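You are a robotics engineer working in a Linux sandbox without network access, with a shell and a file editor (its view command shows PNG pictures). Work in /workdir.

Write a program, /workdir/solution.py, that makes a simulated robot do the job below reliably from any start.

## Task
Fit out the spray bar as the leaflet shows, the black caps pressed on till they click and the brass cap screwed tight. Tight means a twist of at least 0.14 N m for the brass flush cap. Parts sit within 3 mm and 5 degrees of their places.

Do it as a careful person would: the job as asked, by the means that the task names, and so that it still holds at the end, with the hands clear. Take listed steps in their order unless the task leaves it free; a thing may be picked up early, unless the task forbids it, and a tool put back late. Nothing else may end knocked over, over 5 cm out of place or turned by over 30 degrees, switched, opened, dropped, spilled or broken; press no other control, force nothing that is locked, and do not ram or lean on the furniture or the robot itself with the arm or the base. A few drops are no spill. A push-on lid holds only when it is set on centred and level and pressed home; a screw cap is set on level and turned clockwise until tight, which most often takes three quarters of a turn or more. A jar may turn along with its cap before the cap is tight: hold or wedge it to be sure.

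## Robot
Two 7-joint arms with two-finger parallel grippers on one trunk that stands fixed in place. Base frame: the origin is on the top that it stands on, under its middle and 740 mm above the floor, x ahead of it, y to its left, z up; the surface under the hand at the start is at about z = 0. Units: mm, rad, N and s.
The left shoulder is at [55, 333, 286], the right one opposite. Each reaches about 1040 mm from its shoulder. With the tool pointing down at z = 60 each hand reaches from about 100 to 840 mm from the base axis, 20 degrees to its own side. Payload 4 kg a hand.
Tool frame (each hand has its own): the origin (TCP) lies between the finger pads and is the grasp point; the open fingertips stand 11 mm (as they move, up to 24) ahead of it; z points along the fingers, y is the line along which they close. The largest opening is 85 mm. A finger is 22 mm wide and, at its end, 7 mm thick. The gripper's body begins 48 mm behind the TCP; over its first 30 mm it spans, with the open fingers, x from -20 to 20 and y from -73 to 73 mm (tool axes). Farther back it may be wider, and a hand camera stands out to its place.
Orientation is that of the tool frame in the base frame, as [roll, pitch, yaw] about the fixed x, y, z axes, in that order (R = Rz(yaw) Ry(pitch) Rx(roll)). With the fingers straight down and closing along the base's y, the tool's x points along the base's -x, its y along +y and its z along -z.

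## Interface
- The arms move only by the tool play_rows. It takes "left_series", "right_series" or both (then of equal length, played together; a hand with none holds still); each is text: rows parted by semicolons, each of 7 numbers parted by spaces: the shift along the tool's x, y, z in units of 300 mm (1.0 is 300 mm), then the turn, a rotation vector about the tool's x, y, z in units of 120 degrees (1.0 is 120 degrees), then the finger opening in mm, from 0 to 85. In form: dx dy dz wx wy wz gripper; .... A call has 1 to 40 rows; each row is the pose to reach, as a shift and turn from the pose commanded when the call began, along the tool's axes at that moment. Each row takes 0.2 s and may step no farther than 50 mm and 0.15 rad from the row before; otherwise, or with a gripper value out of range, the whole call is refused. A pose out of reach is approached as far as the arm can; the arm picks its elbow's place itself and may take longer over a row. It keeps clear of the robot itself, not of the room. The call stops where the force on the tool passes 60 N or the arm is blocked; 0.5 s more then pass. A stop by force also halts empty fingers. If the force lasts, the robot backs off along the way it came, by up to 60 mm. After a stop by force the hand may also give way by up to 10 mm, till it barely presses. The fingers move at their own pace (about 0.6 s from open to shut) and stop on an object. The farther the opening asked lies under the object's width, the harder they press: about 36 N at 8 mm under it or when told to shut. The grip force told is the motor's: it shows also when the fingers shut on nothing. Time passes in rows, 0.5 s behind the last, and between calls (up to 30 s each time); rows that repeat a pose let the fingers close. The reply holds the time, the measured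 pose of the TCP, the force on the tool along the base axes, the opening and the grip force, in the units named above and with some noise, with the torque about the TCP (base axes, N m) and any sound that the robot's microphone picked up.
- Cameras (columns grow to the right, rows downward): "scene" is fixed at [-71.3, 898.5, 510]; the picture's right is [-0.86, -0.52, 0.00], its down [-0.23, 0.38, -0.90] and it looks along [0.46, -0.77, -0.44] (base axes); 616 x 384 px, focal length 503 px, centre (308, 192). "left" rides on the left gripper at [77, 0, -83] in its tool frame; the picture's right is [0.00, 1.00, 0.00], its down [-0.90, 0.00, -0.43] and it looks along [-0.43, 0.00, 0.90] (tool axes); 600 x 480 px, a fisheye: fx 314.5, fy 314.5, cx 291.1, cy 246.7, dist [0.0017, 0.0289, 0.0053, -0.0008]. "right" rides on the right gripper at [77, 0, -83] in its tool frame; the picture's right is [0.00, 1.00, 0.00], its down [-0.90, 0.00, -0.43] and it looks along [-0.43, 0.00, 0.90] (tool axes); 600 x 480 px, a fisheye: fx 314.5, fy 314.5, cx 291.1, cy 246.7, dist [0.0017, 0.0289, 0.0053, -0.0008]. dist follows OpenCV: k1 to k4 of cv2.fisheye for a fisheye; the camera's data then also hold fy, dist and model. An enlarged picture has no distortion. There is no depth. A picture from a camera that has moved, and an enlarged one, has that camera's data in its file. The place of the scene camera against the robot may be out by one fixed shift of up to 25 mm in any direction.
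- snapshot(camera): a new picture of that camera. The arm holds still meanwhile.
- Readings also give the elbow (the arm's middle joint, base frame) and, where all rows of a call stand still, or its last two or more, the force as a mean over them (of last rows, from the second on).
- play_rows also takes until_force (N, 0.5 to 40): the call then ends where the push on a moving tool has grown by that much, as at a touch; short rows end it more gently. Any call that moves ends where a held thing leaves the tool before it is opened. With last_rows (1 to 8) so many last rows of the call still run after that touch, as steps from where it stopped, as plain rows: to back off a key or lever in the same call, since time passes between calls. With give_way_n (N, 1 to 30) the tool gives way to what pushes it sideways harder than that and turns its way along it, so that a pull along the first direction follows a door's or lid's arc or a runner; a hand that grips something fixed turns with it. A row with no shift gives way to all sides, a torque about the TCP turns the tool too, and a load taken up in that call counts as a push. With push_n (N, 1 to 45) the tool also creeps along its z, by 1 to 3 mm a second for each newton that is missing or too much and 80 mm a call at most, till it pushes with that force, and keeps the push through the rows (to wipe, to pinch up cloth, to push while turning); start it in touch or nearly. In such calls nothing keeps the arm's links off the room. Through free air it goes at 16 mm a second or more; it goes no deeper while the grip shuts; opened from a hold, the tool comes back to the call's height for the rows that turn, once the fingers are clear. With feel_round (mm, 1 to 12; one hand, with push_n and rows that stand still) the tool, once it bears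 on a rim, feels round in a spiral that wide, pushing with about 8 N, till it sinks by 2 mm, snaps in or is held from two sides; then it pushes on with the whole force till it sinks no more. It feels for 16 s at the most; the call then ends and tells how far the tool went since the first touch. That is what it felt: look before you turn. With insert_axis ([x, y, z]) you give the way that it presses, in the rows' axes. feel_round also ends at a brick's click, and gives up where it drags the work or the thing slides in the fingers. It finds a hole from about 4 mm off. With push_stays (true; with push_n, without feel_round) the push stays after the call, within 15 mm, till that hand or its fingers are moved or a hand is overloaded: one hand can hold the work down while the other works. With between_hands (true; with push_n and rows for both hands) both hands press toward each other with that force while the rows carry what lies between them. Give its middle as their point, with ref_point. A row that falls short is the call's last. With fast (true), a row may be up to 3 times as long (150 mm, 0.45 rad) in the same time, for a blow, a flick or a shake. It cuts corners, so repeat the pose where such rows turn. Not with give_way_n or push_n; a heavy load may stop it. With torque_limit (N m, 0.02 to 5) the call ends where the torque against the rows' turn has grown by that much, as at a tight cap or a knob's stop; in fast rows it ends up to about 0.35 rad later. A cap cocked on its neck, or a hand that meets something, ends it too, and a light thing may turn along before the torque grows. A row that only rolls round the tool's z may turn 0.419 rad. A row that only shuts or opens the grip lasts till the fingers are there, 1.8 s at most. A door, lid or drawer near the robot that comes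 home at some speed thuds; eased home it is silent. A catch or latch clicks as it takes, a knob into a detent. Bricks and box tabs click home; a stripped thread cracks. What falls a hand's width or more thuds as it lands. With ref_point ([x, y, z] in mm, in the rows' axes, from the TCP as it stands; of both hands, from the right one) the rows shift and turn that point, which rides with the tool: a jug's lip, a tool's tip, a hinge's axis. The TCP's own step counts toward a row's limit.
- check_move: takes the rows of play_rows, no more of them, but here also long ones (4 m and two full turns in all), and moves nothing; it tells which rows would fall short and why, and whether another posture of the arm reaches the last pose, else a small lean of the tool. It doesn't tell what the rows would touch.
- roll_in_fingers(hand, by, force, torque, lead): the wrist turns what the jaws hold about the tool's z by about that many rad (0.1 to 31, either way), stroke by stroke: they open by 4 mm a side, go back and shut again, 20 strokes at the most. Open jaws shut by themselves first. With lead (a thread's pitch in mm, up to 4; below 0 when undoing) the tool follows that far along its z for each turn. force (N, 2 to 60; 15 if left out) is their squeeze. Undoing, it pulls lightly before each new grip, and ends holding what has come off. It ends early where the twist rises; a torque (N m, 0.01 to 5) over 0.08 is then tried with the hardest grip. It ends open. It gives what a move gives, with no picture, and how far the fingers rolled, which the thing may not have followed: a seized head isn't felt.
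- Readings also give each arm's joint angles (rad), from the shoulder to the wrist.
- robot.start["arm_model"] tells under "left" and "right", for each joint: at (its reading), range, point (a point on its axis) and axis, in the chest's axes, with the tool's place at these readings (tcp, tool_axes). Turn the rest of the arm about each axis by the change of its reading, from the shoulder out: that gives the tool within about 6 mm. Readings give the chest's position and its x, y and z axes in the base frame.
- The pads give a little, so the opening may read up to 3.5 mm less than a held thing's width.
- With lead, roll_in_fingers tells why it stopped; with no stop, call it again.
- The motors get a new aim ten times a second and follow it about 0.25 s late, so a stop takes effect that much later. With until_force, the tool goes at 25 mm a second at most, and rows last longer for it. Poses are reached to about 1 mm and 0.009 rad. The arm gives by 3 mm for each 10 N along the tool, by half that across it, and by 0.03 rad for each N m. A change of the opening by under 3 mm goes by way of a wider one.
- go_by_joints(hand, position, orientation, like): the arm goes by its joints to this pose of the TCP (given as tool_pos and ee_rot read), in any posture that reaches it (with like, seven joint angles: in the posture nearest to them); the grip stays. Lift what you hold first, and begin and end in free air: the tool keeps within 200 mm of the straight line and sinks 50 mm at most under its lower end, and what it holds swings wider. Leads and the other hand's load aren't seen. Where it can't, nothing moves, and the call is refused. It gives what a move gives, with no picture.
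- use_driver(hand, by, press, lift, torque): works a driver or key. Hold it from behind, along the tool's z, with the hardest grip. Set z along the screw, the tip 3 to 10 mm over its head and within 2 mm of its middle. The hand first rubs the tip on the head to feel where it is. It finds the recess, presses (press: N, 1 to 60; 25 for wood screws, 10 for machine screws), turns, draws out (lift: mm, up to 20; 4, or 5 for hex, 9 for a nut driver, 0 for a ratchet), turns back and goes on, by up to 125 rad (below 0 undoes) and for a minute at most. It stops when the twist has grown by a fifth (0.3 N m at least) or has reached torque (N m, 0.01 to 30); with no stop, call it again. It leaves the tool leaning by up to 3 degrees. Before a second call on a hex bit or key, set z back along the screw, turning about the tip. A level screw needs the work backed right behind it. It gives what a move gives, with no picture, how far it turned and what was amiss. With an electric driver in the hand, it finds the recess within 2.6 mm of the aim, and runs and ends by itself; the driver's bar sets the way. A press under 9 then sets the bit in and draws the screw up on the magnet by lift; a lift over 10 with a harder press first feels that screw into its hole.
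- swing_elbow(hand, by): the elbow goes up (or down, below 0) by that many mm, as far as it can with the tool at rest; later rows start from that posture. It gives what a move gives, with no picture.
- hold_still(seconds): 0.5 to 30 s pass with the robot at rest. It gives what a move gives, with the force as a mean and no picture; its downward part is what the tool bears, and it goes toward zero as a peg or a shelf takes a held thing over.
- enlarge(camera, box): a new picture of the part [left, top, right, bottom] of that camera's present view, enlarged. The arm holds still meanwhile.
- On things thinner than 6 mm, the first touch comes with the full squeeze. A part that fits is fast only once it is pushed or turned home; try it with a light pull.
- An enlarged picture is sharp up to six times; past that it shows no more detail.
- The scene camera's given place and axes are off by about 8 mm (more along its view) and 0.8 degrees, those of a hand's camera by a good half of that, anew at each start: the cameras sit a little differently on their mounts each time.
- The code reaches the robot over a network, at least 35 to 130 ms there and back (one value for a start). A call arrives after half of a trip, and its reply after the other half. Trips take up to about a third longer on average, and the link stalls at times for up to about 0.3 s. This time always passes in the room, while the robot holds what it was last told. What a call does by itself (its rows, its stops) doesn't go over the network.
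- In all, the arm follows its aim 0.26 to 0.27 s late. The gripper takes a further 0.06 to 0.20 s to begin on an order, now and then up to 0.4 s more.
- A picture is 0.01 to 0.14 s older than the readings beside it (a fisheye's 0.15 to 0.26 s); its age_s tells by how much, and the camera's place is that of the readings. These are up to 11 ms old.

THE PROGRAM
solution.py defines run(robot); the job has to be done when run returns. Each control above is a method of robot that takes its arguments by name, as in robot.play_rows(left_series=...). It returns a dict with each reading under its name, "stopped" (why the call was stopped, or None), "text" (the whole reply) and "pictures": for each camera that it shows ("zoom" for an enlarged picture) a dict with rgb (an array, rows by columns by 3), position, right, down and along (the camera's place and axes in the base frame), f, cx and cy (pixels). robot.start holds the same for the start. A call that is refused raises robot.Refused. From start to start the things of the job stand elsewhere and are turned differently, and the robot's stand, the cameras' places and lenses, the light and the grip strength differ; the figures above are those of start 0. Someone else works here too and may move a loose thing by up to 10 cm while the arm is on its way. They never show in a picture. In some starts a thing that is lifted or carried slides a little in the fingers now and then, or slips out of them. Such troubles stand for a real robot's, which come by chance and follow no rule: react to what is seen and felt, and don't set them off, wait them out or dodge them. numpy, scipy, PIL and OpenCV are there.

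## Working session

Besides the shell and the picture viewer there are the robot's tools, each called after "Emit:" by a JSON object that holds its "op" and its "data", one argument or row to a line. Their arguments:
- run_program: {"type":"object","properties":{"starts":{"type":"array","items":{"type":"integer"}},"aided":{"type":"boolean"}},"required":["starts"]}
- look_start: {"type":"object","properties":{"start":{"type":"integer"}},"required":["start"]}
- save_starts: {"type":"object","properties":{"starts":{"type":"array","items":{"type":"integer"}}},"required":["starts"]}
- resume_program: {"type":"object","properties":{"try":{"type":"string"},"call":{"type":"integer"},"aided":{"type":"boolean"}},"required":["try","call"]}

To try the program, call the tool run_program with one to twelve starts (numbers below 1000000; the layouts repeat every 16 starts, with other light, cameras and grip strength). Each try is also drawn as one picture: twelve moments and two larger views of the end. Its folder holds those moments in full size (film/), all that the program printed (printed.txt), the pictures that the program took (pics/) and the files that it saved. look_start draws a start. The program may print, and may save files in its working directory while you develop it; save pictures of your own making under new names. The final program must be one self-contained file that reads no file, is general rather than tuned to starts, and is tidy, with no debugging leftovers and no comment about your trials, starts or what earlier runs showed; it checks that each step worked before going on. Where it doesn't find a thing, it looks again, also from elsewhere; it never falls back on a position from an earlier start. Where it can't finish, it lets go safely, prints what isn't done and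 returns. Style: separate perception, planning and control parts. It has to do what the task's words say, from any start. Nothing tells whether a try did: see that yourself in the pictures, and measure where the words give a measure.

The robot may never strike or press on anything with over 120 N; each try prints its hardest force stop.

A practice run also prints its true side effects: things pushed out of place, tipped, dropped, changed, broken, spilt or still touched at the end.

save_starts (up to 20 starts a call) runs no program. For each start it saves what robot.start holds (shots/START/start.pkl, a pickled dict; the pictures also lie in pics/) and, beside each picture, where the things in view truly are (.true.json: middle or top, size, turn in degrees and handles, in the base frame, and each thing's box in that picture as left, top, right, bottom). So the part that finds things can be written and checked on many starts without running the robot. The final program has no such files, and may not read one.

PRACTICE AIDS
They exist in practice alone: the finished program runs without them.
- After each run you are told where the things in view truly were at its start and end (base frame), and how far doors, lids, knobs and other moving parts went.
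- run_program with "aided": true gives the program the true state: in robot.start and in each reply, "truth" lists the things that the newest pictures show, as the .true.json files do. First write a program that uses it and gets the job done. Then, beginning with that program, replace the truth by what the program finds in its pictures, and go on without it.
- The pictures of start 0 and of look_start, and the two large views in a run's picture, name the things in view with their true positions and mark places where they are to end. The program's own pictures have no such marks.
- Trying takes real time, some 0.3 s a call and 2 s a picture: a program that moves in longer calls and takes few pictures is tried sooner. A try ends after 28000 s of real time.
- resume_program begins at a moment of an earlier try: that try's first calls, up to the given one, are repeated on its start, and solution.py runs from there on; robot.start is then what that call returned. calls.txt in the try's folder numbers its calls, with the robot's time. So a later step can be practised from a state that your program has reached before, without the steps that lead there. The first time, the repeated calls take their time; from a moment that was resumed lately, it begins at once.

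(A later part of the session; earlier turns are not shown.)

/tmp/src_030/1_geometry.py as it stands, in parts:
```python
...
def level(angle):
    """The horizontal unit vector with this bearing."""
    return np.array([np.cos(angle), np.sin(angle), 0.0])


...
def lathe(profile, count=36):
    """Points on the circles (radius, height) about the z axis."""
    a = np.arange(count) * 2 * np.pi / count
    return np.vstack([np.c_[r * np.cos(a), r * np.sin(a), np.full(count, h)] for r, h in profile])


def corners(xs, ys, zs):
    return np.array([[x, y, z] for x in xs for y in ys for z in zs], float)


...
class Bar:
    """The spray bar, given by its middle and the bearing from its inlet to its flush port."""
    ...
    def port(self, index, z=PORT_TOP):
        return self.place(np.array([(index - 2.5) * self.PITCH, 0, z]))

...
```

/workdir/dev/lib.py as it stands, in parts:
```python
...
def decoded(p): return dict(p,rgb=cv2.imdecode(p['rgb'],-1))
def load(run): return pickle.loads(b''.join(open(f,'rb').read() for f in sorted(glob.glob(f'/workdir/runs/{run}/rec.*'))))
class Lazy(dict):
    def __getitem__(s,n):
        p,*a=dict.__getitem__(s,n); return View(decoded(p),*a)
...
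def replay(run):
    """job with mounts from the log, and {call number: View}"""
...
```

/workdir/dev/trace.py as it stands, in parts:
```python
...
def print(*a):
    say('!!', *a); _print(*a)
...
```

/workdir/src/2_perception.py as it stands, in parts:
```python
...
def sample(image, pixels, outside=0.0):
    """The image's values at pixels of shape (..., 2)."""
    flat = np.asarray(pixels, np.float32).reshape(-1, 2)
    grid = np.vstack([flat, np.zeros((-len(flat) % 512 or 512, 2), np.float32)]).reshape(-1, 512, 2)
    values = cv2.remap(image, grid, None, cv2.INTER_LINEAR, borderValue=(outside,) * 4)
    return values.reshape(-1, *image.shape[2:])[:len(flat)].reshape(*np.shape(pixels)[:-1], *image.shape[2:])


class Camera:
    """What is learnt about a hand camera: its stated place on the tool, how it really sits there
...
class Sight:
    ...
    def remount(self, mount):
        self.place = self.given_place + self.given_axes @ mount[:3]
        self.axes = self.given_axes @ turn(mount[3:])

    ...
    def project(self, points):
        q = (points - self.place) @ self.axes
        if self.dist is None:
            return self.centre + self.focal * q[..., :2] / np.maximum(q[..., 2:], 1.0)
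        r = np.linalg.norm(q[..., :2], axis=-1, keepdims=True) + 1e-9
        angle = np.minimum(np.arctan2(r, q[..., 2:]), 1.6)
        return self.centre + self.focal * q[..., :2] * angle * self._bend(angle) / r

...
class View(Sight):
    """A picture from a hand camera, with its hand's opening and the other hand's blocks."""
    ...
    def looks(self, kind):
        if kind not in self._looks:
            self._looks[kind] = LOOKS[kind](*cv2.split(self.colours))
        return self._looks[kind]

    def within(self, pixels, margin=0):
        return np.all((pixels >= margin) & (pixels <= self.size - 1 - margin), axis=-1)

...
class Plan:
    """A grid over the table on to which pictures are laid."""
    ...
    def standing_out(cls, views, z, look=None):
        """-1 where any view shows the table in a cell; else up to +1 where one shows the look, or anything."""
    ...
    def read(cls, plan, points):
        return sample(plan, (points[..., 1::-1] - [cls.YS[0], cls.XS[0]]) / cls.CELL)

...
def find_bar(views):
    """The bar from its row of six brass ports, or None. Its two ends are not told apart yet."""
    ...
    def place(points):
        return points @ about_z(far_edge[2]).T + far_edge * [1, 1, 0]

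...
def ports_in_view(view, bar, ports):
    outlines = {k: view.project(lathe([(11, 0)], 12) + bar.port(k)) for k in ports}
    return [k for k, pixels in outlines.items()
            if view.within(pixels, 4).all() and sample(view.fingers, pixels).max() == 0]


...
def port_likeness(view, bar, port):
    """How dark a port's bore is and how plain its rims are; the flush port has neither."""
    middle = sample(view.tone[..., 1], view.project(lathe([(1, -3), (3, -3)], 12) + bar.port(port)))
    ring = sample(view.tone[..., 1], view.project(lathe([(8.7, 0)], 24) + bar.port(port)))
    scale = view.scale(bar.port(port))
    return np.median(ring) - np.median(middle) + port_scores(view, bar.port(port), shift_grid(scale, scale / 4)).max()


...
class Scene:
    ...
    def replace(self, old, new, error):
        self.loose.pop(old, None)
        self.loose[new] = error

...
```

```bash
cd /workdir; ls runs | sed 's/_start.*//' | sort | uniq -c | tr '\n' ' '; ls runs/032_start1002 runs/032_start1002/pics | head -60; cat dev/t26.py; head -70 runs/032_start1002/log.txt | cut -c1-200; nproc; free -g
```

```text
      1 002       1 003       1 004       1 005       3 007       4 008       1 009       1 010       2 011       2 012       1 013       4 014      12 015       4 016       6 017       6 018       8 019       1 022       1 023       8 024      12 025       1 026       1 027       1 028       1 029      12 030       1 031      12 032 runs/032_start1002:
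calls.txt
film
film.png
log.txt
pics
printed.txt
rec.00
rec.01
rec.02
rec.03
solution.py
state_0.pkl
state_1.pkl
state_2.pkl

runs/032_start1002/pics:
000_left.json
000_left.png
000_right.json
000_right.png
000_scene.json
000_scene.png
010_left.json
010_left.png
013_left.json
013_left.png
017_left.json
017_left.png
022_right.json
022_right.png
026_right.json
026_right.png
029_right.json
029_right.png
033_zoom.json
033_zoom.png
038_zoom.json
038_zoom.png
042_zoom.json
042_zoom.png
045_zoom.json
045_zoom.png
049_zoom.json
049_zoom.png
055_zoom.json
055_zoom.png
059_zoom.json
059_zoom.png
062_zoom.json
062_zoom.png
065_zoom.json
065_zoom.png
071_zoom.json
071_zoom.png
076_left.json
076_left.png
077_zoom.json
077_zoom.png
087_zoom.json
from lib import *
import os
def state_truth(run):
    return None
runs=sorted(os.path.basename(r) for r in glob.glob('/workdir/runs/01[6789]_*') if not r.endswith('start108'))
if len(sys.argv)>1: runs=sys.argv[1:]
for run in runs:
    job,V,log=replay(run)
    mark=next(i for i,l in enumerate(log) if 'find_bar' in l)
    first=[int(l.split()[0]) for l in log[:mark] if ' snapshot' in l]
    views=[V[n] for n in first]
    sc=Scene(); sc.find_tall_things(views); b=find_bar(views); sc.bar=job.scene.bar
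    sc.survey(views)
    kinds=[p.kind for p in sc.loose]
    cnt={k:kinds.count(k) for k in SHAPES}; want=dict(zip(SHAPES,(5,2,2,1,5,1)))
    later=[int(l.split()[0]) for l in log[mark:] if ' snapshot' in l]
    alarms=[n for n in later if sc.furniture_has_moved(V[n])]
    print(run,'bar err %.1f'%np.linalg.norm(b.origin-sc.bar.origin),'racks',len(sc.racks),'table',sc.table.low[:2].round(),sc.table.high[:2].round(),{k:cnt[k]-want[k] for k in cnt if cnt[k]!=want[k]},'alarms',len(alarms),'/',len(later),alarms[:4],flush=True)
      find_leaflet [435.5   64.    -1.59] 1.0s
      find_far_edge [654.48  60.74  -1.57] 0.7s
1   t=3.4 play l 2  [394.3 488.1 382.7] [-0.  -0.1  0.1] F [-0.5, 0.2, -0.2] T [0.0, 0.03, 0.0] w 84.9 0.0 q [ 0.3  0.2  0.9  1.5 -0.1  1.5 -2.5] 
2   t=8.5 play l 22  [378.3 462.1 383. ] [-160.8   -0.1   -0.1] F [0.1, 0.3, -0.2] T [-0.03, -0.02, -0.03] w 84.9 0.0 q [ 0.1  0.1  0.6  1.6 -0.   1.5  0.1] 
3   t=12.1 play l 15  [369.4 443.7 382.6] [90.2  0.1 -0.1] F [0.2, 0.9, 0.1] T [0.03, 0.02, -0.04] w 84.9 0.0 q [ 0.1  0.   0.4  1.6 -0.   1.5  1.9] 
4   t=13.0 play r 1  [372.8  45.5 380.2] [0.  0.  0.1] F [-1.2, 0.2, -0.1] T [-0.01, -0.01, 0.0] w 85.3 0.0 q [ 0.9  0.4  0.1  1.1 -0.   1.6  2.3] 
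5   t=16.4 play r 13  [ 370.8 -445.3  381.2] [-89.9   0.1   0.1] F [-0.4, 0.1, 0.1] T [0.0, 0.0, -0.01] w 85.3 0.0 q [ 0.2  0.   0.6  1.6 -0.   1.5  2. ] 
7   t=17.8 play l 3  [377.1 501.5 343. ] [89.8  0.   0. ] F [0.2, 0.4, 0.4] T [0.04, -0.01, -0.04] w 84.9 0.1 q [ 0.   0.1  0.6  1.6 -0.1  1.4  2.2] 
8     snapshot {'camera': 'left'}
10   t=20.3 play l 7  [382.3 256.2 343.8] [89.9  0.1  0. ] F [0.1, -0.5, -0.5] T [-0.01, 0.0, 0.02] w 84.9 0.0 q [ 0.4  0.   0.2  1.7 -0.   1.4  1.4] 
11     snapshot {'camera': 'left'}
13   t=22.9 play l 7  [382.   20.8 341.8] [90.  0.  0.] F [-0.8, -0.6, -0.2] T [-0.02, 0.02, 0.03] w 84.9 0.2 q [ 0.8  0.3  0.   1.4 -0.   1.5  0.8] 
14     snapshot {'camera': 'left'}
16   t=26.3 play l 11  [368.8 442.3 384.6] [90.1  0.1  0. ] F [0.1, 0.6, 0.5] T [0.0, -0.03, 0.02] w 84.9 0.0 q [ 0.1  0.   0.5  1.6 -0.   1.5  1.9] 
18   t=27.8 play r 3  [ 381.4 -500.1  339.1] [-89.9  -0.1  -0.3] F [-0.9, -0.2, 0.6] T [-0.01, -0.01, -0.04] w 85.3 0.2 q [ 0.2  0.1  0.8  1.6 -0.1  1.4  2.2] 
19     snapshot {'camera': 'right'}
21   t=30.2 play r 7  [ 379.7 -259.9  341. ] [-90.   -0.2   0.2] F [1.0, 0.1, -0.2] T [0.04, 0.0, -0.01] w 85.3 0.0 q [ 0.6  0.   0.4  1.7 -0.   1.4  1.4] 
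22     snapshot {'camera': 'right'}
24   t=32.8 play r 7  [381.7 -21.8 340.5] [-90.1   0.1  -0.1] F [0.3, -0.3, 1.0] T [0.0, -0.01, 0.02] w 85.3 0.2 q [ 0.9  0.3  0.2  1.4 -0.1  1.5  0.9] 
25     snapshot {'camera': 'right'}
      find_leaflet [426.    65.5   -1.59] 1.3s
      find_far_edge [638.96  61.24  -1.56] 1.1s
      find_bar Bar[209.  170.5] 1.5708 3.5s
27   t=42.8 play r 11  [265.  149.7 254.4] [-20.2   0.1  -0. ] F [0.0, 0.4, -0.4] T [0.01, 0.02, -0.01] w 85.3 0.1 q [ 1.1  0.6 -0.1  1.3  0.   1.3  1.6] 
28     enlarge {'camera': 'right', 'box': [113, 0, 468, 355]}
30   t=48.4 play r 22  [226.6 123.3 154.1] [176.8   0.1  -0.1] F [0.2, 1.0, -1.1] T [0.03, 0.05, -0.01] w 85.3 0.0 q [ 1.6  0.6  0.6  1.6 -0.4  1.  -0.9] 
31   t=51.1 play r 10  [209.2 109.5 114.2] [110.2   0.1  -0.3] F [-0.3, -0.3, -0.6] T [0.01, 0.03, 0.0] w 85.3 0.0 q [ 1.8  0.7  0.9  1.8 -0.6  1.  -1.9] 
32     enlarge {'camera': 'right', 'box': [91, 72, 491, 472]}
34   t=53.6 play r 8  [180.6  92.2 132.5] [159.9   0.    0.1] F [-1.2, -0.3, 0.6] T [-0.02, 0.01, 0.0] w 85.3 0.0 q [ 1.7  0.6  0.7  1.8 -0.4  0.9 -1.2] 
35     enlarge {'camera': 'right', 'box': [89, 0, 489, 400]}
37   t=56.2 play r 7  [183.3 238.3 134.4] [-160.    -0.3   -0.3] F [-0.1, 0.2, 0.3] T [0.01, -0.01, -0.01] w 85.3 0.0 q [ 1.6  0.8  0.4  1.2 -0.4  1.2 -0.8] 
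38     enlarge {'camera': 'right', 'box': [91, 3, 491, 403]}
40   t=58.8 play r 8  [205.1 214.9 113.7] [-110.    12.     0.4] F [-0.1, -0.1, -0.3] T [-0.01, -0.01, 0.0] w 85.3 0.0 q [ 1.5  0.7  0.2  1.6 -0.2  0.7  0.1] 
41     enlarge {'camera': 'right', 'box': [91, 69, 491, 469]}
      calibrate (array([ 2.91, -4.71,  5.12, 11.24,  3.78, -2.21]), Bar[214.38 176.89] 1.5734, np.float64(0.15)) 1.9s
      orient_bar Bar[214.38 176.89] 1.5734 0.0s
      calibrate (array([ 3.24, -4.9 ,  5.02, 10.37,  2.22, -1.84]), Bar[214.42 176.9 ] 1.5727, np.float64(0.19)) 2.0s
< learn_place [-0.19 -0.04  0.38] 0.0s
43   t=67.3 play r 18  [ 370.7 -443.6  379.8] [-90.1  -0.1  -0.2] F [0.8, -0.7, 0.6] T [-0.01, -0.01, -0.04] w 85.3 0.3 q [ 0.5  0.   0.9  1.6 -0.   1.5  2. ] 
45   t=70.4 play l 11  [269.9 196.  255.6] [20.3  0.   0.2] F [0.5, 0.0, -0.2] T [-0.01, 0.01, 0.01] w 84.9 0.2 q [ 0.5 -0.1 -0.   2.1  0.   1.1  2.2] 
46     enlarge {'camera': 'left', 'box': [110, 0, 468, 357]}
48   t=73.0 play l 8  [212.5 115.8 115.3] [70.1 -0.2 -0. ] F [0.5, -0.3, -0.2] T [0.0, 0.02, -0.01] w 84.9 0.1 q [ 0.9  0.2 -0.1  2.4  0.   0.5  0.9] 
49     enlarge {'camera': 'left', 'box': [89, 75, 489, 475]}
51   t=75.7 play l 8  [244.6  98.6 137.1] [20.1  0.3 -0.3] F [-0.6, -0.3, 0.3] T [-0.01, 0.01, -0.01] w 84.9 0.0 q [ 0.6  0.3 -0.3  2.2  0.1  0.7  1.8] 
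52     enlarge {'camera': 'left', 'box': [92, 0, 492, 400]}
54   t=78.0 play l 5  [253.5 271.6 129.3] [19.9 11.7  0. ] F [-0.4, -0.2, 0.1] T [0.0, 0.0, 0.01] w 84.9 0.0 q [-0.   0.2 -0.2  2.4 -0.1  0.7  2.7] 
55     enlarge {'camera': 'left', 'box': [86, 0, 486, 400]}
57   t=83.4 play l 22  [323.3 196.4 119.6] [-177.9   12.     0.3] F [0.1, 0.5, -0.5] T [0.01, -0.01, -0.01] w 84.9 0.0 q [ 1.2  0.2  0.7  2.4 -0.2  0.3 -0.4] 
58   t=86.7 play l 13  [213.  221.8 116. ] [-90.2  12.1  -0.1] F [0.0, 0.4, 0.4] T [-0.01, 0.01, -0.02] w 84.9 0.2 q [ 1.9  0.5  1.4  2.5 -0.4  0.7 -1.7] 
59     enlarge {'camera': 'left', 'box': [91, 71, 491, 471]}
      calibrate (array([  1.5 ,   0.46, -14.  ,   7.25,  -5.12,  -8.78]), Bar[214.58 175.83] 1.5704, np.float64(0.22)) 2.2s
< learn_place [-1.61 -0.07  2.88] 0.0s
      find_leaflet [428.5   58.    -1.58] 1.5s
      find_far_edge [641.48  55.44  -1.57] 1.1s
      find_racks [array([ 335.  , -167.5 ,    1.58]), array([317.5 , 459.  ,   1.68])] 2.4s
< survey ([[-148.0, 779.0], [644.0, 775.0], [-153.0, -513.0], [639.0, -517.0]], [('black cap', 224, 396), ('black cap', 246, 51), ('black cap', 246, 208), ('black cap', 308, 176), ('black cap', 342, 2
STATE 0 after call 59
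60   t=102.0 swin l 1 {'by': 200} [213.2 221.6 116.1] [-90.3  12.1  -0.2] F [0.3, 0.3, -0.7] T [0.01, -0.01, -0.01] w 84.9 0.0 q [ 1.2  0.2  0.5  2.5  0.1  0.6 -2.4] {'left hand out of reach, approach
> examine (strainer[161.8 282.8   0. ][0. 0. 1.], 'left')
62   t=103.6 play l 3  [163.  186.5 140. ] [-90.3  12.1  -0.1] F [-0.2, 0.0, 0.6] T [0.01, -0.02, 0.03] w 50.2 0.0 q [ 1.4  0.1  0.4  2.4  0.1  0.8 -2.7] 
63     snapshot {'camera': 'left'}
64     enlarge {'camera': 'left', 'box': [235, 72, 342, 178]}
      locate Fit(part=strainer[161.3 282.1   0. ][ 0. -0.  1.], quality=0.7434835433959961) 0.8s
66   t=114.9 play l 23  [351.  423.2 361.7] [104.3   1.1  -0.2] F [0.2, 0.8, 0.4] T [0.05, 0.0, 0.03] w 50.2 0.1 q [ 1.8 -0.9  0.9  1.7  0.7  1.9  0.5] 
67   t=116.1 play l 3  [369.2 443.  379.1] [90.5  0.   0.2] F [-0.2, -0.2, -0.3] T [0.0, 0.02, 0.02] w 50.2 0.0 q [ 1.8 -0.8  1.   1.6  0.8  2.   0.9] 
68   t=122.4 go_b l 1  [370.  443.2 380. ] [89.9 -0.4 -0.1] F [-0.1, 0.0, 1.0] T [0.03, 0.03, 0.0] w 50.2 0.1 q [-0.1  0.   0.2  1.6 -0.   1.5  1.9] 
< plan ('right', Grasp(hand='right', pose=[165.  281.1  45.8][165. -10.   0.], held=strainer[ 4.3  0.  45.8][-0.17  0.   -0.98], width=19.5, opening=33.5, way_out=array([0., 0., 1.])), Placing(pose=[2
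70   t=127.6 play r 19  [163.4 279.7  83.7] [164.9 -10.   -0.1] F [-0.7, -0.5, -0.6] T [-0.01, 0.05, 0.05] w 33.4 0.0 q [ 1.4  0.9  0.3  1.1 -0.4  1.1 -1.3] 
71     enlarge {'camera': 'right', 'box': [217, 187, 344, 313]}
      locate Fit(part=strainer[161.8 283.4  -0. ][-0. -0.  1.], quality=0.9560359716415405) 0.6s
2
               total        used        free      shared  buff/cache   available
Mem:               3           0           3           0           0           3
Swap:              0           0           0
```

```bash
cd /workdir; grep -n "def calibration_sights" -A22 src/3_planning.py; grep -n "def survey_poses" -A22 src/3_planning.py;  grep -n "def viewpoints" -A32 src/3_planning.py; ls -d runs/*/ | while read d; do [ -e $d/rec.00 ] && echo -n "$(basename $d) "; done
```

```text
618:def calibration_sights(bar):
619-    """What a hand looks at to calibrate its camera: (point, height, over, yaws), far and near,
620-    from across the bar and from both its ends."""
621-    spread = np.radians([0, -20, 20])
622-    across = np.r_[bar.bearing + np.pi / 2 + spread, bar.bearing - np.pi / 2 + spread]
623-    return [(bar.port(2.5), 190, 60, across), (bar.port(1.2), 50, 0, bar.bearing + spread),
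624-            (bar.port(0.6), 70, 30, across), (bar.port(4.2), 70, 30, across),
625-            (bar.port(3.7), 50, 0, bar.bearing + np.pi + spread)]
593:def survey_poses(hand, round_, wall):
594-    """High poses whose wide pictures cover this hand's half of the table; each round has others."""
595-    x, shift, turned = [(380, 0, 0.0), (270, 110, 0.5), (480, 50, -0.4)][round_ % 3]
596-    side, poses = SIDE[hand], []
597-    for y in (500, 260, 20):
598-        options = [Pose([x + forward, side * (y + shift), 340], side * (np.pi / 2 + turned))
599-                   for forward in (0, 50, -100)]
600-        poses += [pose for pose in options
601-                  if slack(hand, pose) > 0.2 and clearance(hand, pose, tool_skin(85), wall, 50) >= 50][:1]
602-    return poses
603-
604-
605-def viewpoints(hand, point, now, solids, height, over, yaws=None):
606-    """Yields poses from which the camera sees the point. It lies `height` ahead of the TCP and
607-    `over` towards the camera's side."""
608-    options = []
609-    for yaw in now.yaw + np.radians(np.arange(0, 360, 20)) if yaws is None else yaws:
610-        for lean in np.radians([0, -12, 12, -24, 24, -36, 36]):
611-            for share in (1.0, 0.5, 0.0):
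612-                pose = Pose.putting(np.array([over * share, 0, height]), point, yaw, lean)
613-                cost = 1.5 * abs(lean) + 0.5 * (1 - share) + 0.08 * turning(hand, now, pose)
614-                options.append((cost, pose))
615-    return cheapest(options, lambda pose: effort(hand, [pose], (85,), solids, 5))
605:def viewpoints(hand, point, now, solids, height, over, yaws=None):
606-    """Yields poses from which the camera sees the point. It lies `height` ahead of the TCP and
607-    `over` towards the camera's side."""
608-    options = []
609-    for yaw in now.yaw + np.radians(np.arange(0, 360, 20)) if yaws is None else yaws:
610-        for lean in np.radians([0, -12, 12, -24, 24, -36, 36]):
611-            for share in (1.0, 0.5, 0.0):
612-                pose = Pose.putting(np.array([over * share, 0, height]), point, yaw, lean)
613-                cost = 1.5 * abs(lean) + 0.5 * (1 - share) + 0.08 * turning(hand, now, pose)
614-                options.append((cost, pose))
615-    return cheapest(options, lambda pose: effort(hand, [pose], (85,), solids, 5))
616-
617-
618-def calibration_sights(bar):
619-    """What a hand looks at to calibrate its camera: (point, height, over, yaws), far and near,
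620-    from across the bar and from both its ends."""
621-    spread = np.radians([0, -20, 20])
622-    across = np.r_[bar.bearing + np.pi / 2 + spread, bar.bearing - np.pi / 2 + spread]
623-    return [(bar.port(2.5), 190, 60, across), (bar.port(1.2), 50, 0, bar.bearing + spread),
624-            (bar.port(0.6), 70, 30, across), (bar.port(4.2), 70, 30, across),
625-            (bar.port(3.7), 50, 0, bar.bearing + np.pi + spread)]
015_start1 015_start10 015_start11 015_start13 015_start14 015_start15 015_start2 015_start3 015_start4 015_start5 015_start6 015_start9 016_start10 016_start11 016_start6 016_start7 017_start0 017_start2 017_start3 017_start4 017_start5 017_start8 018_start13 018_start14 018_start15 018_start17 018_start28 018_start9 019_start102 019_start103 019_start106 019_start108 019_start110 019_start111 019_start97 019_start99 022_start7 023_start103 024_start106 024_start108 024_start202 024_start203 024_start204 024_start209 024_start214 024_start215 025_start300 025_start301 025_start302 025_start303 025_start304 025_start305 025_start306 025_start307 025_start308 025_start309 025_start310 025_start311 031_start1002 032_start1002 032_start1012 032_start1013 032_start1014 032_start1015 032_start1016 032_start1017 032_start1018 032_start1019 032_start1020 032_start1021 032_start1022 
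```

```bash
cd /workdir/dev; cat mont.py; cat > t40.py <<'EOF'
from lib import *
run=sys.argv[1]
job,V,log=replay(run)
mark=next(i for i,l in enumerate(log) if 'find_bar' in l)
first=[int(l.split()[0]) for l in log[:mark] if ' snapshot' in l]
zooms=[int(l.split()[0]) for l in log[mark:] if ' enlarge' in l][:5]
ims=[]
for n in [first[1],first[2],first[5]]+zooms:
    v=V[n]; im=cv2.convertScaleAbs(v.rgb[:,:,::-1].copy(),alpha=1.2)
    for k in range(-1,7):
        p=v.project(job.scene.bar.port(k)); 
        cv2.putText(im,str(k),(int(p[0])+6,int(p[1])-6),0,.5,(255,0,255),1)
    s=480/im.shape[0]; im=cv2.resize(im,None,fx=s,fy=s)[:, :480] if im.shape[0]==im.shape[1] else im[:,60:540]
    im=cv2.copyMakeBorder(im,0,480-im.shape[0],0,480-im.shape[1],0)
    ims.append(im)
cv2.imwrite('/workdir/view/t40.png',np.vstack([np.hstack(ims[:4]),np.hstack(ims[4:])]))
EOF
python3 t40.py 032_start1002
```

```text
import sys, numpy as np, cv2
def mont(files, out, cols=3, size=600, rot=False):
    ims=[]
    for f in files:
        im=cv2.imread(f) if isinstance(f,str) else f
        if rot: im=im[::-1,::-1].copy()
        s=size/max(im.shape[:2]); im=cv2.resize(im,None,fx=s,fy=s,interpolation=cv2.INTER_CUBIC if s>1 else cv2.INTER_AREA)
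        if isinstance(f,str): cv2.putText(im,f.split('/')[-1][:-4],(4,16),0,0.5,(0,255,255),1)
        ims.append(im)
    H=max(i.shape[0] for i in ims); W=max(i.shape[1] for i in ims)
    rows=(len(ims)+cols-1)//cols
    o=np.zeros((rows*H,cols*W,3),np.uint8)
    for k,i in enumerate(ims): o[k//cols*H:k//cols*H+i.shape[0],k%cols*W:k%cols*W+i.shape[1]]=i
    cv2.imwrite(out,o)
if __name__=='__main__':
    a=sys.argv[1:]; mont(a[4:],a[0],int(a[1]),int(a[2]),a[3]=='r')
```

View /workdir/view/t40.png

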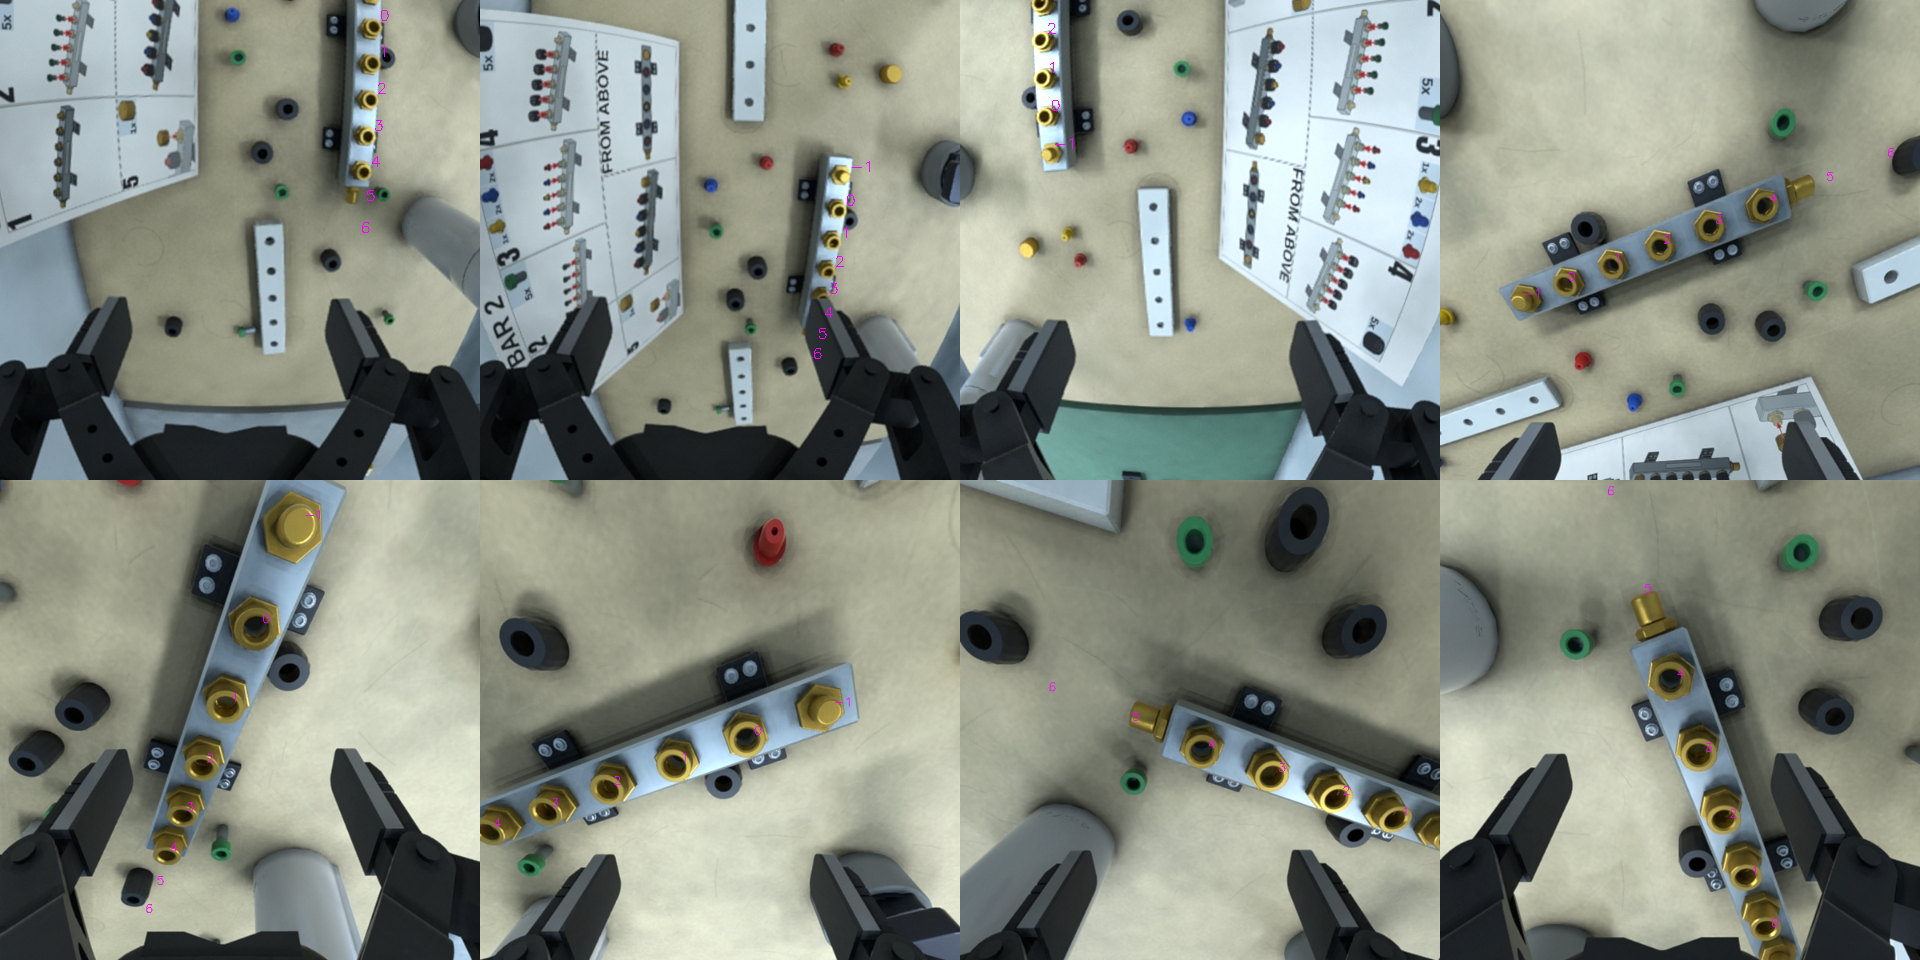

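```bash
cd /workdir/dev; cat > t41.py <<'EOF'
# cache of the survey views and the first arm's calibration views of all recorded runs
from lib import *
import os
os.makedirs('/tmp/barcache',exist_ok=True)
runs=sorted(os.path.basename(os.path.dirname(r)) for r in glob.glob('/workdir/runs/*/rec.00'))
for run in runs:
    if os.path.exists(f'/tmp/barcache/{run}.pkl'): continue
    try:
        job,V,log=replay(run)
        mark=next(i for i,l in enumerate(log) if 'find_bar' in l)
    except Exception as e:
        print(run,'skip',repr(e)); continue
    first=[int(l.split()[0]) for l in log[:mark] if ' snapshot' in l]
    cal=[i for i,l in enumerate(log) if l.strip().startswith('calibrate')]
    zooms={}
    for l in log[mark:cal[min(len(cal)-1,2)]]:
        m=re.match(r"(\d+) +enlarge \{'camera': '(\w+)'",l)
        if m: zooms.setdefault(m.group(2),[]).append(int(m.group(1)))
    raw=lambda n: dict.__getitem__(V,n)
    def pack(n):
        p,cam,w,o=raw(n); return (p,[h for h,a in job.arms.items() if a.camera is cam][0],w,o)
    cams={h:dict(vars(a.camera)) for h,a in job.arms.items()}
    pickle.dump(dict(cams=cams,wide=[pack(n) for n in first],close={h:[pack(n) for n in z] for h,z in zooms.items()},
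                     bars={h:(b.origin[0],b.origin[1],b.bearing) for h,b in job.scene.bars.items()}),open(f'/tmp/barcache/{run}.pkl','wb'))
    print(run,len(first),{h:len(z) for h,z in zooms.items()},end='; ',flush=True)
EOF
python3 t41.py; du -sh /tmp/barcache
```

```text
4.0K	/tmp/barcacheTraceback (most recent call last):
  File "/workdir/dev/t41.py", line 16, in <module>
    for l in log[mark:cal[min(len(cal)-1,2)]]:
                      ~~~^^^^^^^^^^^^^^^^^^^
IndexError: list index out of range
```

```bash
cd /workdir/dev; python3 - <<'EOF'
s=open('t41.py').read()
s=s.replace("    zooms={}\n","    if len(cal)<3: print(run,'no cal'); continue\n    zooms={}\n")
open('t41.py','w').write(s)
EOF
python3 t41.py; du -sh /tmp/barcache
```

```text
015_start1 no cal
015_start10 no cal
015_start11 no cal
015_start13 no cal
015_start14 no cal
015_start15 no cal
015_start2 no cal
015_start3 no cal
015_start4 no cal
015_start5 no cal
015_start6 no cal
015_start9 no cal
016_start10 6 {'right': 5, 'left': 5}; 016_start11 6 {'right': 5, 'left': 5}; 016_start6 6 {'right': 5, 'left': 5}; 016_start7 6 {'right': 5, 'left': 5}; 017_start0 6 {'right': 5, 'left': 5}; 017_start2 6 {'right': 5, 'left': 5}; 017_start3 6 {'right': 5, 'left': 5}; 017_start4 6 {'right': 5, 'left': 5}; 017_start5 6 {'right': 5, 'left': 5}; 017_start8 6 {'right': 5, 'left': 5}; 018_start13 6 {'right': 5, 'left': 5}; 018_start14 6 {'right': 5, 'left': 5}; 018_start15 6 {'right': 5, 'left': 5}; 018_start17 6 {'right': 5, 'left': 5}; 018_start28 4 {'right': 5, 'left': 5}; 018_start9 6 {'right': 5, 'left': 5}; 019_start102 6 {'right': 5, 'left': 5}; 019_start103 6 {'right': 5, 'left': 5}; 019_start106 6 {'right': 5, 'left': 5}; 019_start108 skip StopIteration()
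019_start110 6 {'right': 5, 'left': 5}; 019_start111 6 {'right': 5, 'left': 5}; 019_start97 6 {'right': 5, 'left': 5}; 019_start99 6 {'right': 5, 'left': 5}; 022_start7 skip StopIteration()
023_start103 skip ValueError('slice step cannot be zero')
024_start106 6 {'right': 5, 'left': 5}; 024_start108 4 {'right': 5, 'left': 5}; 024_start202 6 {'right': 5, 'left': 5}; 024_start203 6 {'right': 5, 'left': 5}; 024_start204 4 {'right': 5, 'left': 5}; 024_start209 6 {'right': 5, 'left': 5}; 024_start214 6 {'right': 5, 'left': 5}; 024_start215 6 {'right': 5, 'left': 5}; 025_start300 4 {'right': 5, 'left': 5}; 025_start301 6 {'right': 5, 'left': 5}; 025_start302 6 {'right': 5, 'left': 5}; 025_start303 6 {'right': 5, 'left': 5}; 025_start304 6 {'right': 5, 'left': 5}; 025_start305 6 {'right': 5, 'left': 5}; 025_start306 6 {'right': 5, 'left': 5}; 025_start307 6 {'right': 5, 'left': 5}; 025_start308 6 {'right': 5, 'left': 5}; 025_start309 6 {'right': 5, 'left': 5}; 025_start310 6 {'right': 5, 'left': 5}; 025_start311 6 {'right': 5, 'left': 5}; 031_start1002 6 {'right': 5, 'left': 5}; 032_start1002 6 {'right': 5, 'left': 5}; 032_start1012 6 {'right': 5, 'left': 5}; 032_start1013 6 {'right': 5, 'left': 5}; 032_start1014 6 {'right': 5, 'left': 5}; 032_start1015 6 {'right': 5, 'left': 5}; 032_start1016 6 {'right': 5, 'left': 5}; 032_start1017 6 {'right': 5, 'left': 5}; 032_start1018 6 {'right': 5, 'left': 5}; 032_start1019 6 {'right': 5, 'left': 5}; 032_start1020 4 {'right': 5, 'left': 5}; 032_start1021 6 {'right': 5, 'left': 5}; 032_start1022 6 {'right': 5, 'left': 5}; 342M	/tmp/barcache
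```

```bash
cd /workdir/dev; cat > barlib.py <<'EOF'
from lib import *
import os
RUNS=sorted(os.path.basename(f)[:-4] for f in glob.glob('/tmp/barcache/*.pkl'))
def load_bar(run):
    d=pickle.load(open(f'/tmp/barcache/{run}.pkl','rb')); cams={}
    for h,v in d['cams'].items():
        c=Camera.__new__(Camera); vars(c).update(v); cams[h]=c
    bars={h:Bar(*b) for h,b in d['bars'].items()}
    if run=='032_start1002':
        bars={h:Bar(*(b.origin[:2]-46*level(b.bearing)[:2]),b.bearing+np.pi) for h,b in bars.items()}
    def views(items,raw=False):
        out=[]
        for p,h,w,o in items:
            v=View(decoded(p),cams[h],w,o)
            if raw: v.remount(np.zeros(6))
            out.append(v)
        return out
    return d,bars,views
def shifted(bar,k): return Bar(*(bar.origin[:2]+46*k*level(bar.bearing)[:2]),bar.bearing)
EOF
cat > t42.py <<'EOF'
from barlib import *
for run in RUNS[int(sys.argv[1])::2]:
    d,bars,views=load_bar(run)
    wide=views(d['wide'],True); bar=bars['right']
    f=find_bar(wide)
    along=(f.origin-bar.origin)@level(bar.bearing); k=round(along/46)
    f=Bar(*(f.origin[:2]-46*k*level(bar.bearing)[:2]),f.bearing+np.pi*(np.cos(f.bearing-bar.bearing)<0))
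    plan = Plan.standing_out(wide, 4)
    toes = corners(np.r_[-90:-69:4, 70:91:4], np.r_[-36:-25:5, 26:37:5], (0,))
    t=[Plan.read(plan, shifted(f,s).place(toes)).mean() for s in (-1,0,1)]
    plan = Plan.standing_out(wide, 48)
    top=corners(np.r_[-134:-120:4, 122:136:4], (-11,-8,8,11), (0,))
    beyond=corners(np.r_[-184:-172:4, 174:186:4,], (-11,0,11), (0,))
    e=[Plan.read(plan, shifted(f,s).place(top)).mean() for s in (-1,0,1)]
    s=f'{run:14s} k={k} toes {np.array(t)} top {np.array(e)}'
    for h in ('right',):
        close=views(d['close'][h]); b=bars[h]
        L=[np.mean([port_likeness(v,b,k) for v in close if ports_in_view(v,b,[k])] or [np.nan]) for k in range(-1,7)]
        s+=f' {h[0]} '+' '.join(f'{x:4.1f}' for x in L)
    print(s,flush=True)
EOF
(python3 t42.py 0 > /tmp/a0.txt & python3 t42.py 1 > /tmp/a1.txt; wait); sort /tmp/a0.txt /tmp/a1.txt
```

```text
016_start10    k=0 toes [0.18 0.77 0.08] top [-0.21  0.84 -0.03] r  0.6  4.3  4.8  4.9  5.1  4.9  2.1  0.5
016_start11    k=0 toes [ 0.05  0.58 -0.4 ] top [-0.06  0.02 -0.21] r  0.7  5.1  5.3  5.8  5.6  5.4  2.3  2.4
016_start6     k=0 toes [-0.19  0.85 -0.59] top [-0.21  0.47 -0.16] r  0.6  4.5  4.6  4.8  5.1  4.6  2.0  0.8
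016_start7     k=0 toes [ 0.06  0.75 -0.33] top [-0.28  0.76 -0.17] r  0.7  4.8  5.0  5.1  5.1  5.0  2.1  0.7
017_start0     k=0 toes [-0.33  0.54 -0.43] top [-0.11  0.16 -0.22] r  0.7  4.7  5.0  4.8  5.4  5.1  2.3  0.6
017_start2     k=0 toes [-0.53  0.81 -0.51] top [-0.2   0.36  0.04] r  0.7  4.5  4.7  4.7  4.6  4.5  2.1  1.6
017_start3     k=0 toes [-0.56  0.9  -0.29] top [-0.16  0.58 -0.3 ] r  1.2  5.1  5.2  5.2  6.1  5.5  2.1  0.8
017_start4     k=0 toes [-0.36  0.68 -0.5 ] top [-0.18  0.41 -0.28] r  1.0  5.0  5.4  5.0  4.9  4.9  2.1  0.6
017_start5     k=0 toes [-0.21  0.91 -0.44] top [-0.14  0.44 -0.25] r  0.6  4.3  5.3  5.0  4.6  4.8  1.9  0.5
017_start8     k=0 toes [-0.3   0.82 -0.33] top [-0.08  0.35 -0.13] r  0.7  5.0  5.5  5.8  5.5  5.3  2.2  0.7
018_start13    k=0 toes [-0.39  0.78 -0.54] top [-0.17  0.54 -0.21] r  0.7  6.1  5.7  6.0  5.7  5.7  2.4  0.6
018_start14    k=0 toes [0.43 0.77 0.08] top [-0.15  0.29 -0.14] r  0.7  5.5  5.4  5.3  5.2  5.2  2.3  1.2
018_start15    k=0 toes [-0.46  0.88 -0.58] top [-0.08  0.21 -0.2 ] r  1.0  4.1  4.9  5.0  5.7  5.3  2.2  0.6
018_start17    k=0 toes [-0.37  0.68 -0.42] top [-0.23  0.46 -0.33] r  0.7  5.2  5.1  5.3  5.1  5.0  2.2  0.6
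018_start28    k=0 toes [ 0.01  0.77 -0.71] top [-0.15  0.5  -0.13] r  0.7  4.9  5.2  5.2  5.0  5.6  2.3  0.6
018_start9     k=0 toes [-0.38  0.8  -0.57] top [-0.09  0.41 -0.27] r  0.7  5.3  5.4  5.3  5.1  5.1  2.2  0.6
019_start102   k=0 toes [-0.31  0.92 -0.56] top [-0.16  0.38 -0.27] r  0.7  5.0  5.2  5.3  5.3  5.2  2.2  0.7
019_start103   k=0 toes [-0.11  0.33 -0.68] top [-0.24  0.32 -0.15] r  0.8  4.5  5.0  5.2  5.3  5.0  2.2  0.7
019_start106   k=0 toes [-0.03  0.7  -0.19] top [-0.2   0.81 -0.08] r  0.9  4.7  5.2  5.6  5.6  6.2  2.2  0.6
019_start110   k=0 toes [-0.02  0.68  0.03] top [-0.24  0.32 -0.13] r  0.7  5.2  5.3  5.2  5.3  5.0  2.2  1.3
019_start111   k=0 toes [-0.5   0.87 -0.54] top [-0.1   0.35 -0.17] r  1.0  4.6  4.7  5.2  5.8  5.0  2.2  0.6
019_start97    k=0 toes [-0.54  0.71 -0.71] top [-0.24  0.53 -0.37] r  0.7  4.8  5.4  4.9  5.0  5.2  2.3  0.6
019_start99    k=0 toes [-0.68  0.71 -0.39] top [-0.11  0.49 -0.28] r  1.6  5.0  5.1  5.3  6.3  5.5  2.3  0.6
024_start106   k=0 toes [-0.03  0.7  -0.11] top [-0.26  0.75 -0.07] r  0.9  4.7  5.2  5.6  5.6  6.2  2.2  0.6
024_start108   k=0 toes [-0.05  0.73 -0.85] top [-0.27  0.44 -0.15] r  0.7  5.2  5.1  5.2  5.5  5.0  2.2  0.6
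024_start202   k=0 toes [0.02 0.81 0.01] top [-0.19  0.78 -0.06] r  0.8  4.5  5.6  5.5  5.5  4.9  2.4  0.6
024_start203   k=0 toes [-0.18  0.42 -0.41] top [-0.2  -0.01 -0.13] r  0.8  5.1  5.3  5.1  5.3  5.1  2.2  1.7
024_start204   k=0 toes [-0.    0.75 -0.74] top [-0.19  0.39 -0.1 ] r  0.8  5.0  5.7  5.2  5.9  5.4  2.3  0.6
024_start209   k=0 toes [-0.18  0.8  -0.38] top [-0.12  0.69 -0.2 ] r  0.8  5.3  5.5  5.1  5.4  4.9  2.2  0.6
024_start214   k=0 toes [-0.14  0.78 -0.57] top [-0.15  0.51 -0.28] r  0.7  4.9  4.9  5.1  4.8  5.2  2.2  0.7
024_start215   k=0 toes [ 0.02  0.83 -0.47] top [-0.19  0.65 -0.09] r  0.8  4.3  4.8  5.0  4.9  4.8  2.1  0.6
025_start300   k=0 toes [ 0.13  0.69 -0.53] top [-0.17  0.26 -0.17] r  0.8  5.2  5.3  5.4  6.0  5.2  2.3  0.6
025_start301   k=0 toes [-0.31  0.77 -0.59] top [-0.25  0.26 -0.15] r  0.6  5.3  5.0  4.9  5.2  4.8  2.1  0.6
025_start302   k=0 toes [ 0.25  0.58 -0.21] top [-0.37  0.18 -0.22] r  0.8  5.2  5.3  5.3  5.4  5.2  2.3  1.0
025_start303   k=0 toes [-0.55  0.82 -0.46] top [-0.21  0.17 -0.19] r  1.0  4.6  5.0  5.0  5.4  5.1  2.1  0.6
025_start304   k=0 toes [-0.33  0.76 -0.49] top [-0.11  0.45 -0.13] r  0.9  4.5  5.3  5.6  4.9  5.3  2.2  0.6
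025_start305   k=0 toes [-0.28  0.81 -0.42] top [-0.12  0.69 -0.24] r  0.9  5.7  5.4  5.4  5.5  5.2  2.2  0.6
025_start306   k=0 toes [-0.41  0.89 -0.44] top [-0.13  0.33  0.13] r  0.7  5.8  5.8  6.0  6.1  5.4  2.4  1.8
025_start307   k=0 toes [-0.59  0.85 -0.33] top [-0.24  0.45 -0.2 ] r  1.4  4.8  5.5  5.3  5.9  5.0  2.2  0.7
025_start308   k=0 toes [-0.05  0.74 -0.34] top [-0.1   0.15 -0.26] r  1.0  5.4  5.5  6.1  5.0  5.6  2.3  0.6
025_start309   k=0 toes [-0.47  0.82 -0.52] top [-0.16  0.47 -0.17] r  0.7  4.8  5.5  5.3  4.9  4.9  2.2  0.6
025_start310   k=0 toes [-0.17  0.76 -0.49] top [-0.18  0.35 -0.11] r  0.8  5.5  5.6  5.2  5.4  5.3  2.5  0.8
025_start311   k=0 toes [-0.09  0.79 -0.25] top [-0.18  0.68 -0.17] r  0.8  4.7  5.2  5.5  5.6  5.4  2.1  0.6
031_start1002  k=0 toes [ 0.29  0.34 -0.46] top [-0.25 -0.12 -0.34] r  0.8  4.8  5.4  5.5  5.6  5.4  2.1  0.6
032_start1002  k=-1 toes [ 0.3   0.28 -0.48] top [-0.26 -0.15 -0.4 ] r  1.0  5.0  5.4  5.5  5.5  5.0  2.1  0.7
032_start1012  k=0 toes [-0.09  0.77 -0.32] top [-0.16  0.42 -0.27] r  1.0  5.7  5.7  5.6  5.7  5.8  2.5  0.6
032_start1013  k=0 toes [-0.54  0.56 -0.63] top [-0.16  0.34 -0.36] r  0.8  4.8  5.3  5.5  5.1  4.7  2.1  0.6
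032_start1014  k=0 toes [-0.19  0.78 -0.6 ] top [-0.03  0.31 -0.27] r  0.7  5.4  5.7  5.3  5.2  5.5  2.5  0.8
032_start1015  k=0 toes [ 0.02  0.72 -0.26] top [-0.07  0.51 -0.15] r  0.8  4.6  5.4  6.0  5.9  5.5  2.3  0.6
032_start1016  k=0 toes [-0.59  0.86 -0.46] top [-0.22  0.6  -0.26] r  0.8  4.5  4.8  5.0  4.7  5.0  2.1  0.6
032_start1017  k=0 toes [-0.43  0.66 -0.65] top [-0.11  0.38 -0.19] r  0.7  4.9  5.0  4.7  4.8  4.8  2.2  0.6
032_start1018  k=0 toes [-0.11  0.59 -0.19] top [-0.19  0.72 -0.05] r  0.8  5.2  5.8  5.8  6.2  5.6  2.5  0.6
032_start1019  k=0 toes [-0.05  0.71 -0.22] top [-0.24  0.46 -0.16] r  0.8  5.7  5.4  5.5  5.6  5.7  2.2  2.3
032_start1020  k=0 toes [ 0.03  0.79 -0.65] top [-0.21  0.66 -0.17] r  0.8  5.6  5.5  5.3  5.3  5.1  2.3  0.6
032_start1021  k=0 toes [-0.45  0.68 -0.69] top [-0.28  0.27 -0.12] r  0.7  5.1  5.2  5.2  4.9  4.9  2.3  0.6
032_start1022  k=0 toes [ 0.26  0.82 -0.17] top [-0.23  0.53 -0.14] r  0.7  4.8  5.0  4.9  5.3  4.9  2.3  1.2
```

```bash
cd /workdir/dev; cat > t43.py <<'EOF'
from barlib import *
def table_share(views,bar,k):
    pts=bar.place(corners((k-2.5)*46+np.array([-19,-16,16,19]),(-13,-10,10,13),(48,)))
    vals=[]
    for v in views:
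        px=v.project(pts); seen=v.within(px,2)&(sample(v.fingers,px)==0)
        vals+=list(sample(v.looks('table'),px[seen]))
    return np.mean(vals) if len(vals)>8 else np.nan
def brass_top(views,bar,k):
    return np.mean([sample(v.looks('brass cap'),v.project(lathe([(3,0),(6,0)],12)+bar.port(k))).mean() for v in views if ports_in_view(v,bar,[k])] or [np.nan])
for run in RUNS[int(sys.argv[1])::2]:
    d,bars,views=load_bar(run)
    s=f'{run:14s}'
    for h in ('right','left'):
        close=views(d['close'][h]); b=bars[h]
        s+=f'  {h[0]} table '+' '.join(f'{table_share(close,b,k):4.2f}' for k in (-1,0,5,6))+' brass '+' '.join(f'{brass_top(close,b,k):4.2f}' for k in (-1,5,6))
    print(s,flush=True)
EOF
(python3 t43.py 0 > /tmp/a0.txt & python3 t43.py 1 > /tmp/a1.txt; wait); sort /tmp/a0.txt /tmp/a1.txt > /tmp/a.txt; python3 - <<'EOF'
import numpy as np,re
rows=[l.split() for l in open('/tmp/a.txt')]
A=np.array([[float(x) for x in r[1:] if re.match(r'[\d.]+$|nan',x)] for r in rows])
np.set_printoptions(precision=2,suppress=True,linewidth=170)
print('cols: table -1 0 5 6, brass -1 5 6 (right, left)'); print(np.nanmin(A,0)); print(np.nanmedian(A,0)); print(np.nanmax(A,0)); print(np.isnan(A).sum(0))
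EOF
grep 1002 /tmp/a.txt
```

```text
cols: table -1 0 5 6, brass -1 5 6 (right, left)
[0.52 0.   0.   0.75 0.   0.99 0.   0.58 0.   0.   0.69 0.   0.99 0.  ]
[0.83 0.02 0.01 0.98 0.   1.   0.   0.81 0.01 0.02 1.   0.01 1.   0.  ]
[0.94 0.06 0.05 1.   0.13 1.   0.11 0.86 0.05 0.06 1.   0.31 1.   0.5 ]
[0 0 0 0 0 0 0 0 0 0 0 0 0 0]
031_start1002   r table 0.75 0.05 0.02 0.88 brass 0.00 1.00 0.00  l table 0.80 0.00 0.00 1.00 brass 0.03 1.00 0.00
032_start1002   r table 0.70 0.01 0.00 1.00 brass 0.13 1.00 0.00  l table 0.73 0.00 0.00 1.00 brass 0.31 1.00 0.00
```

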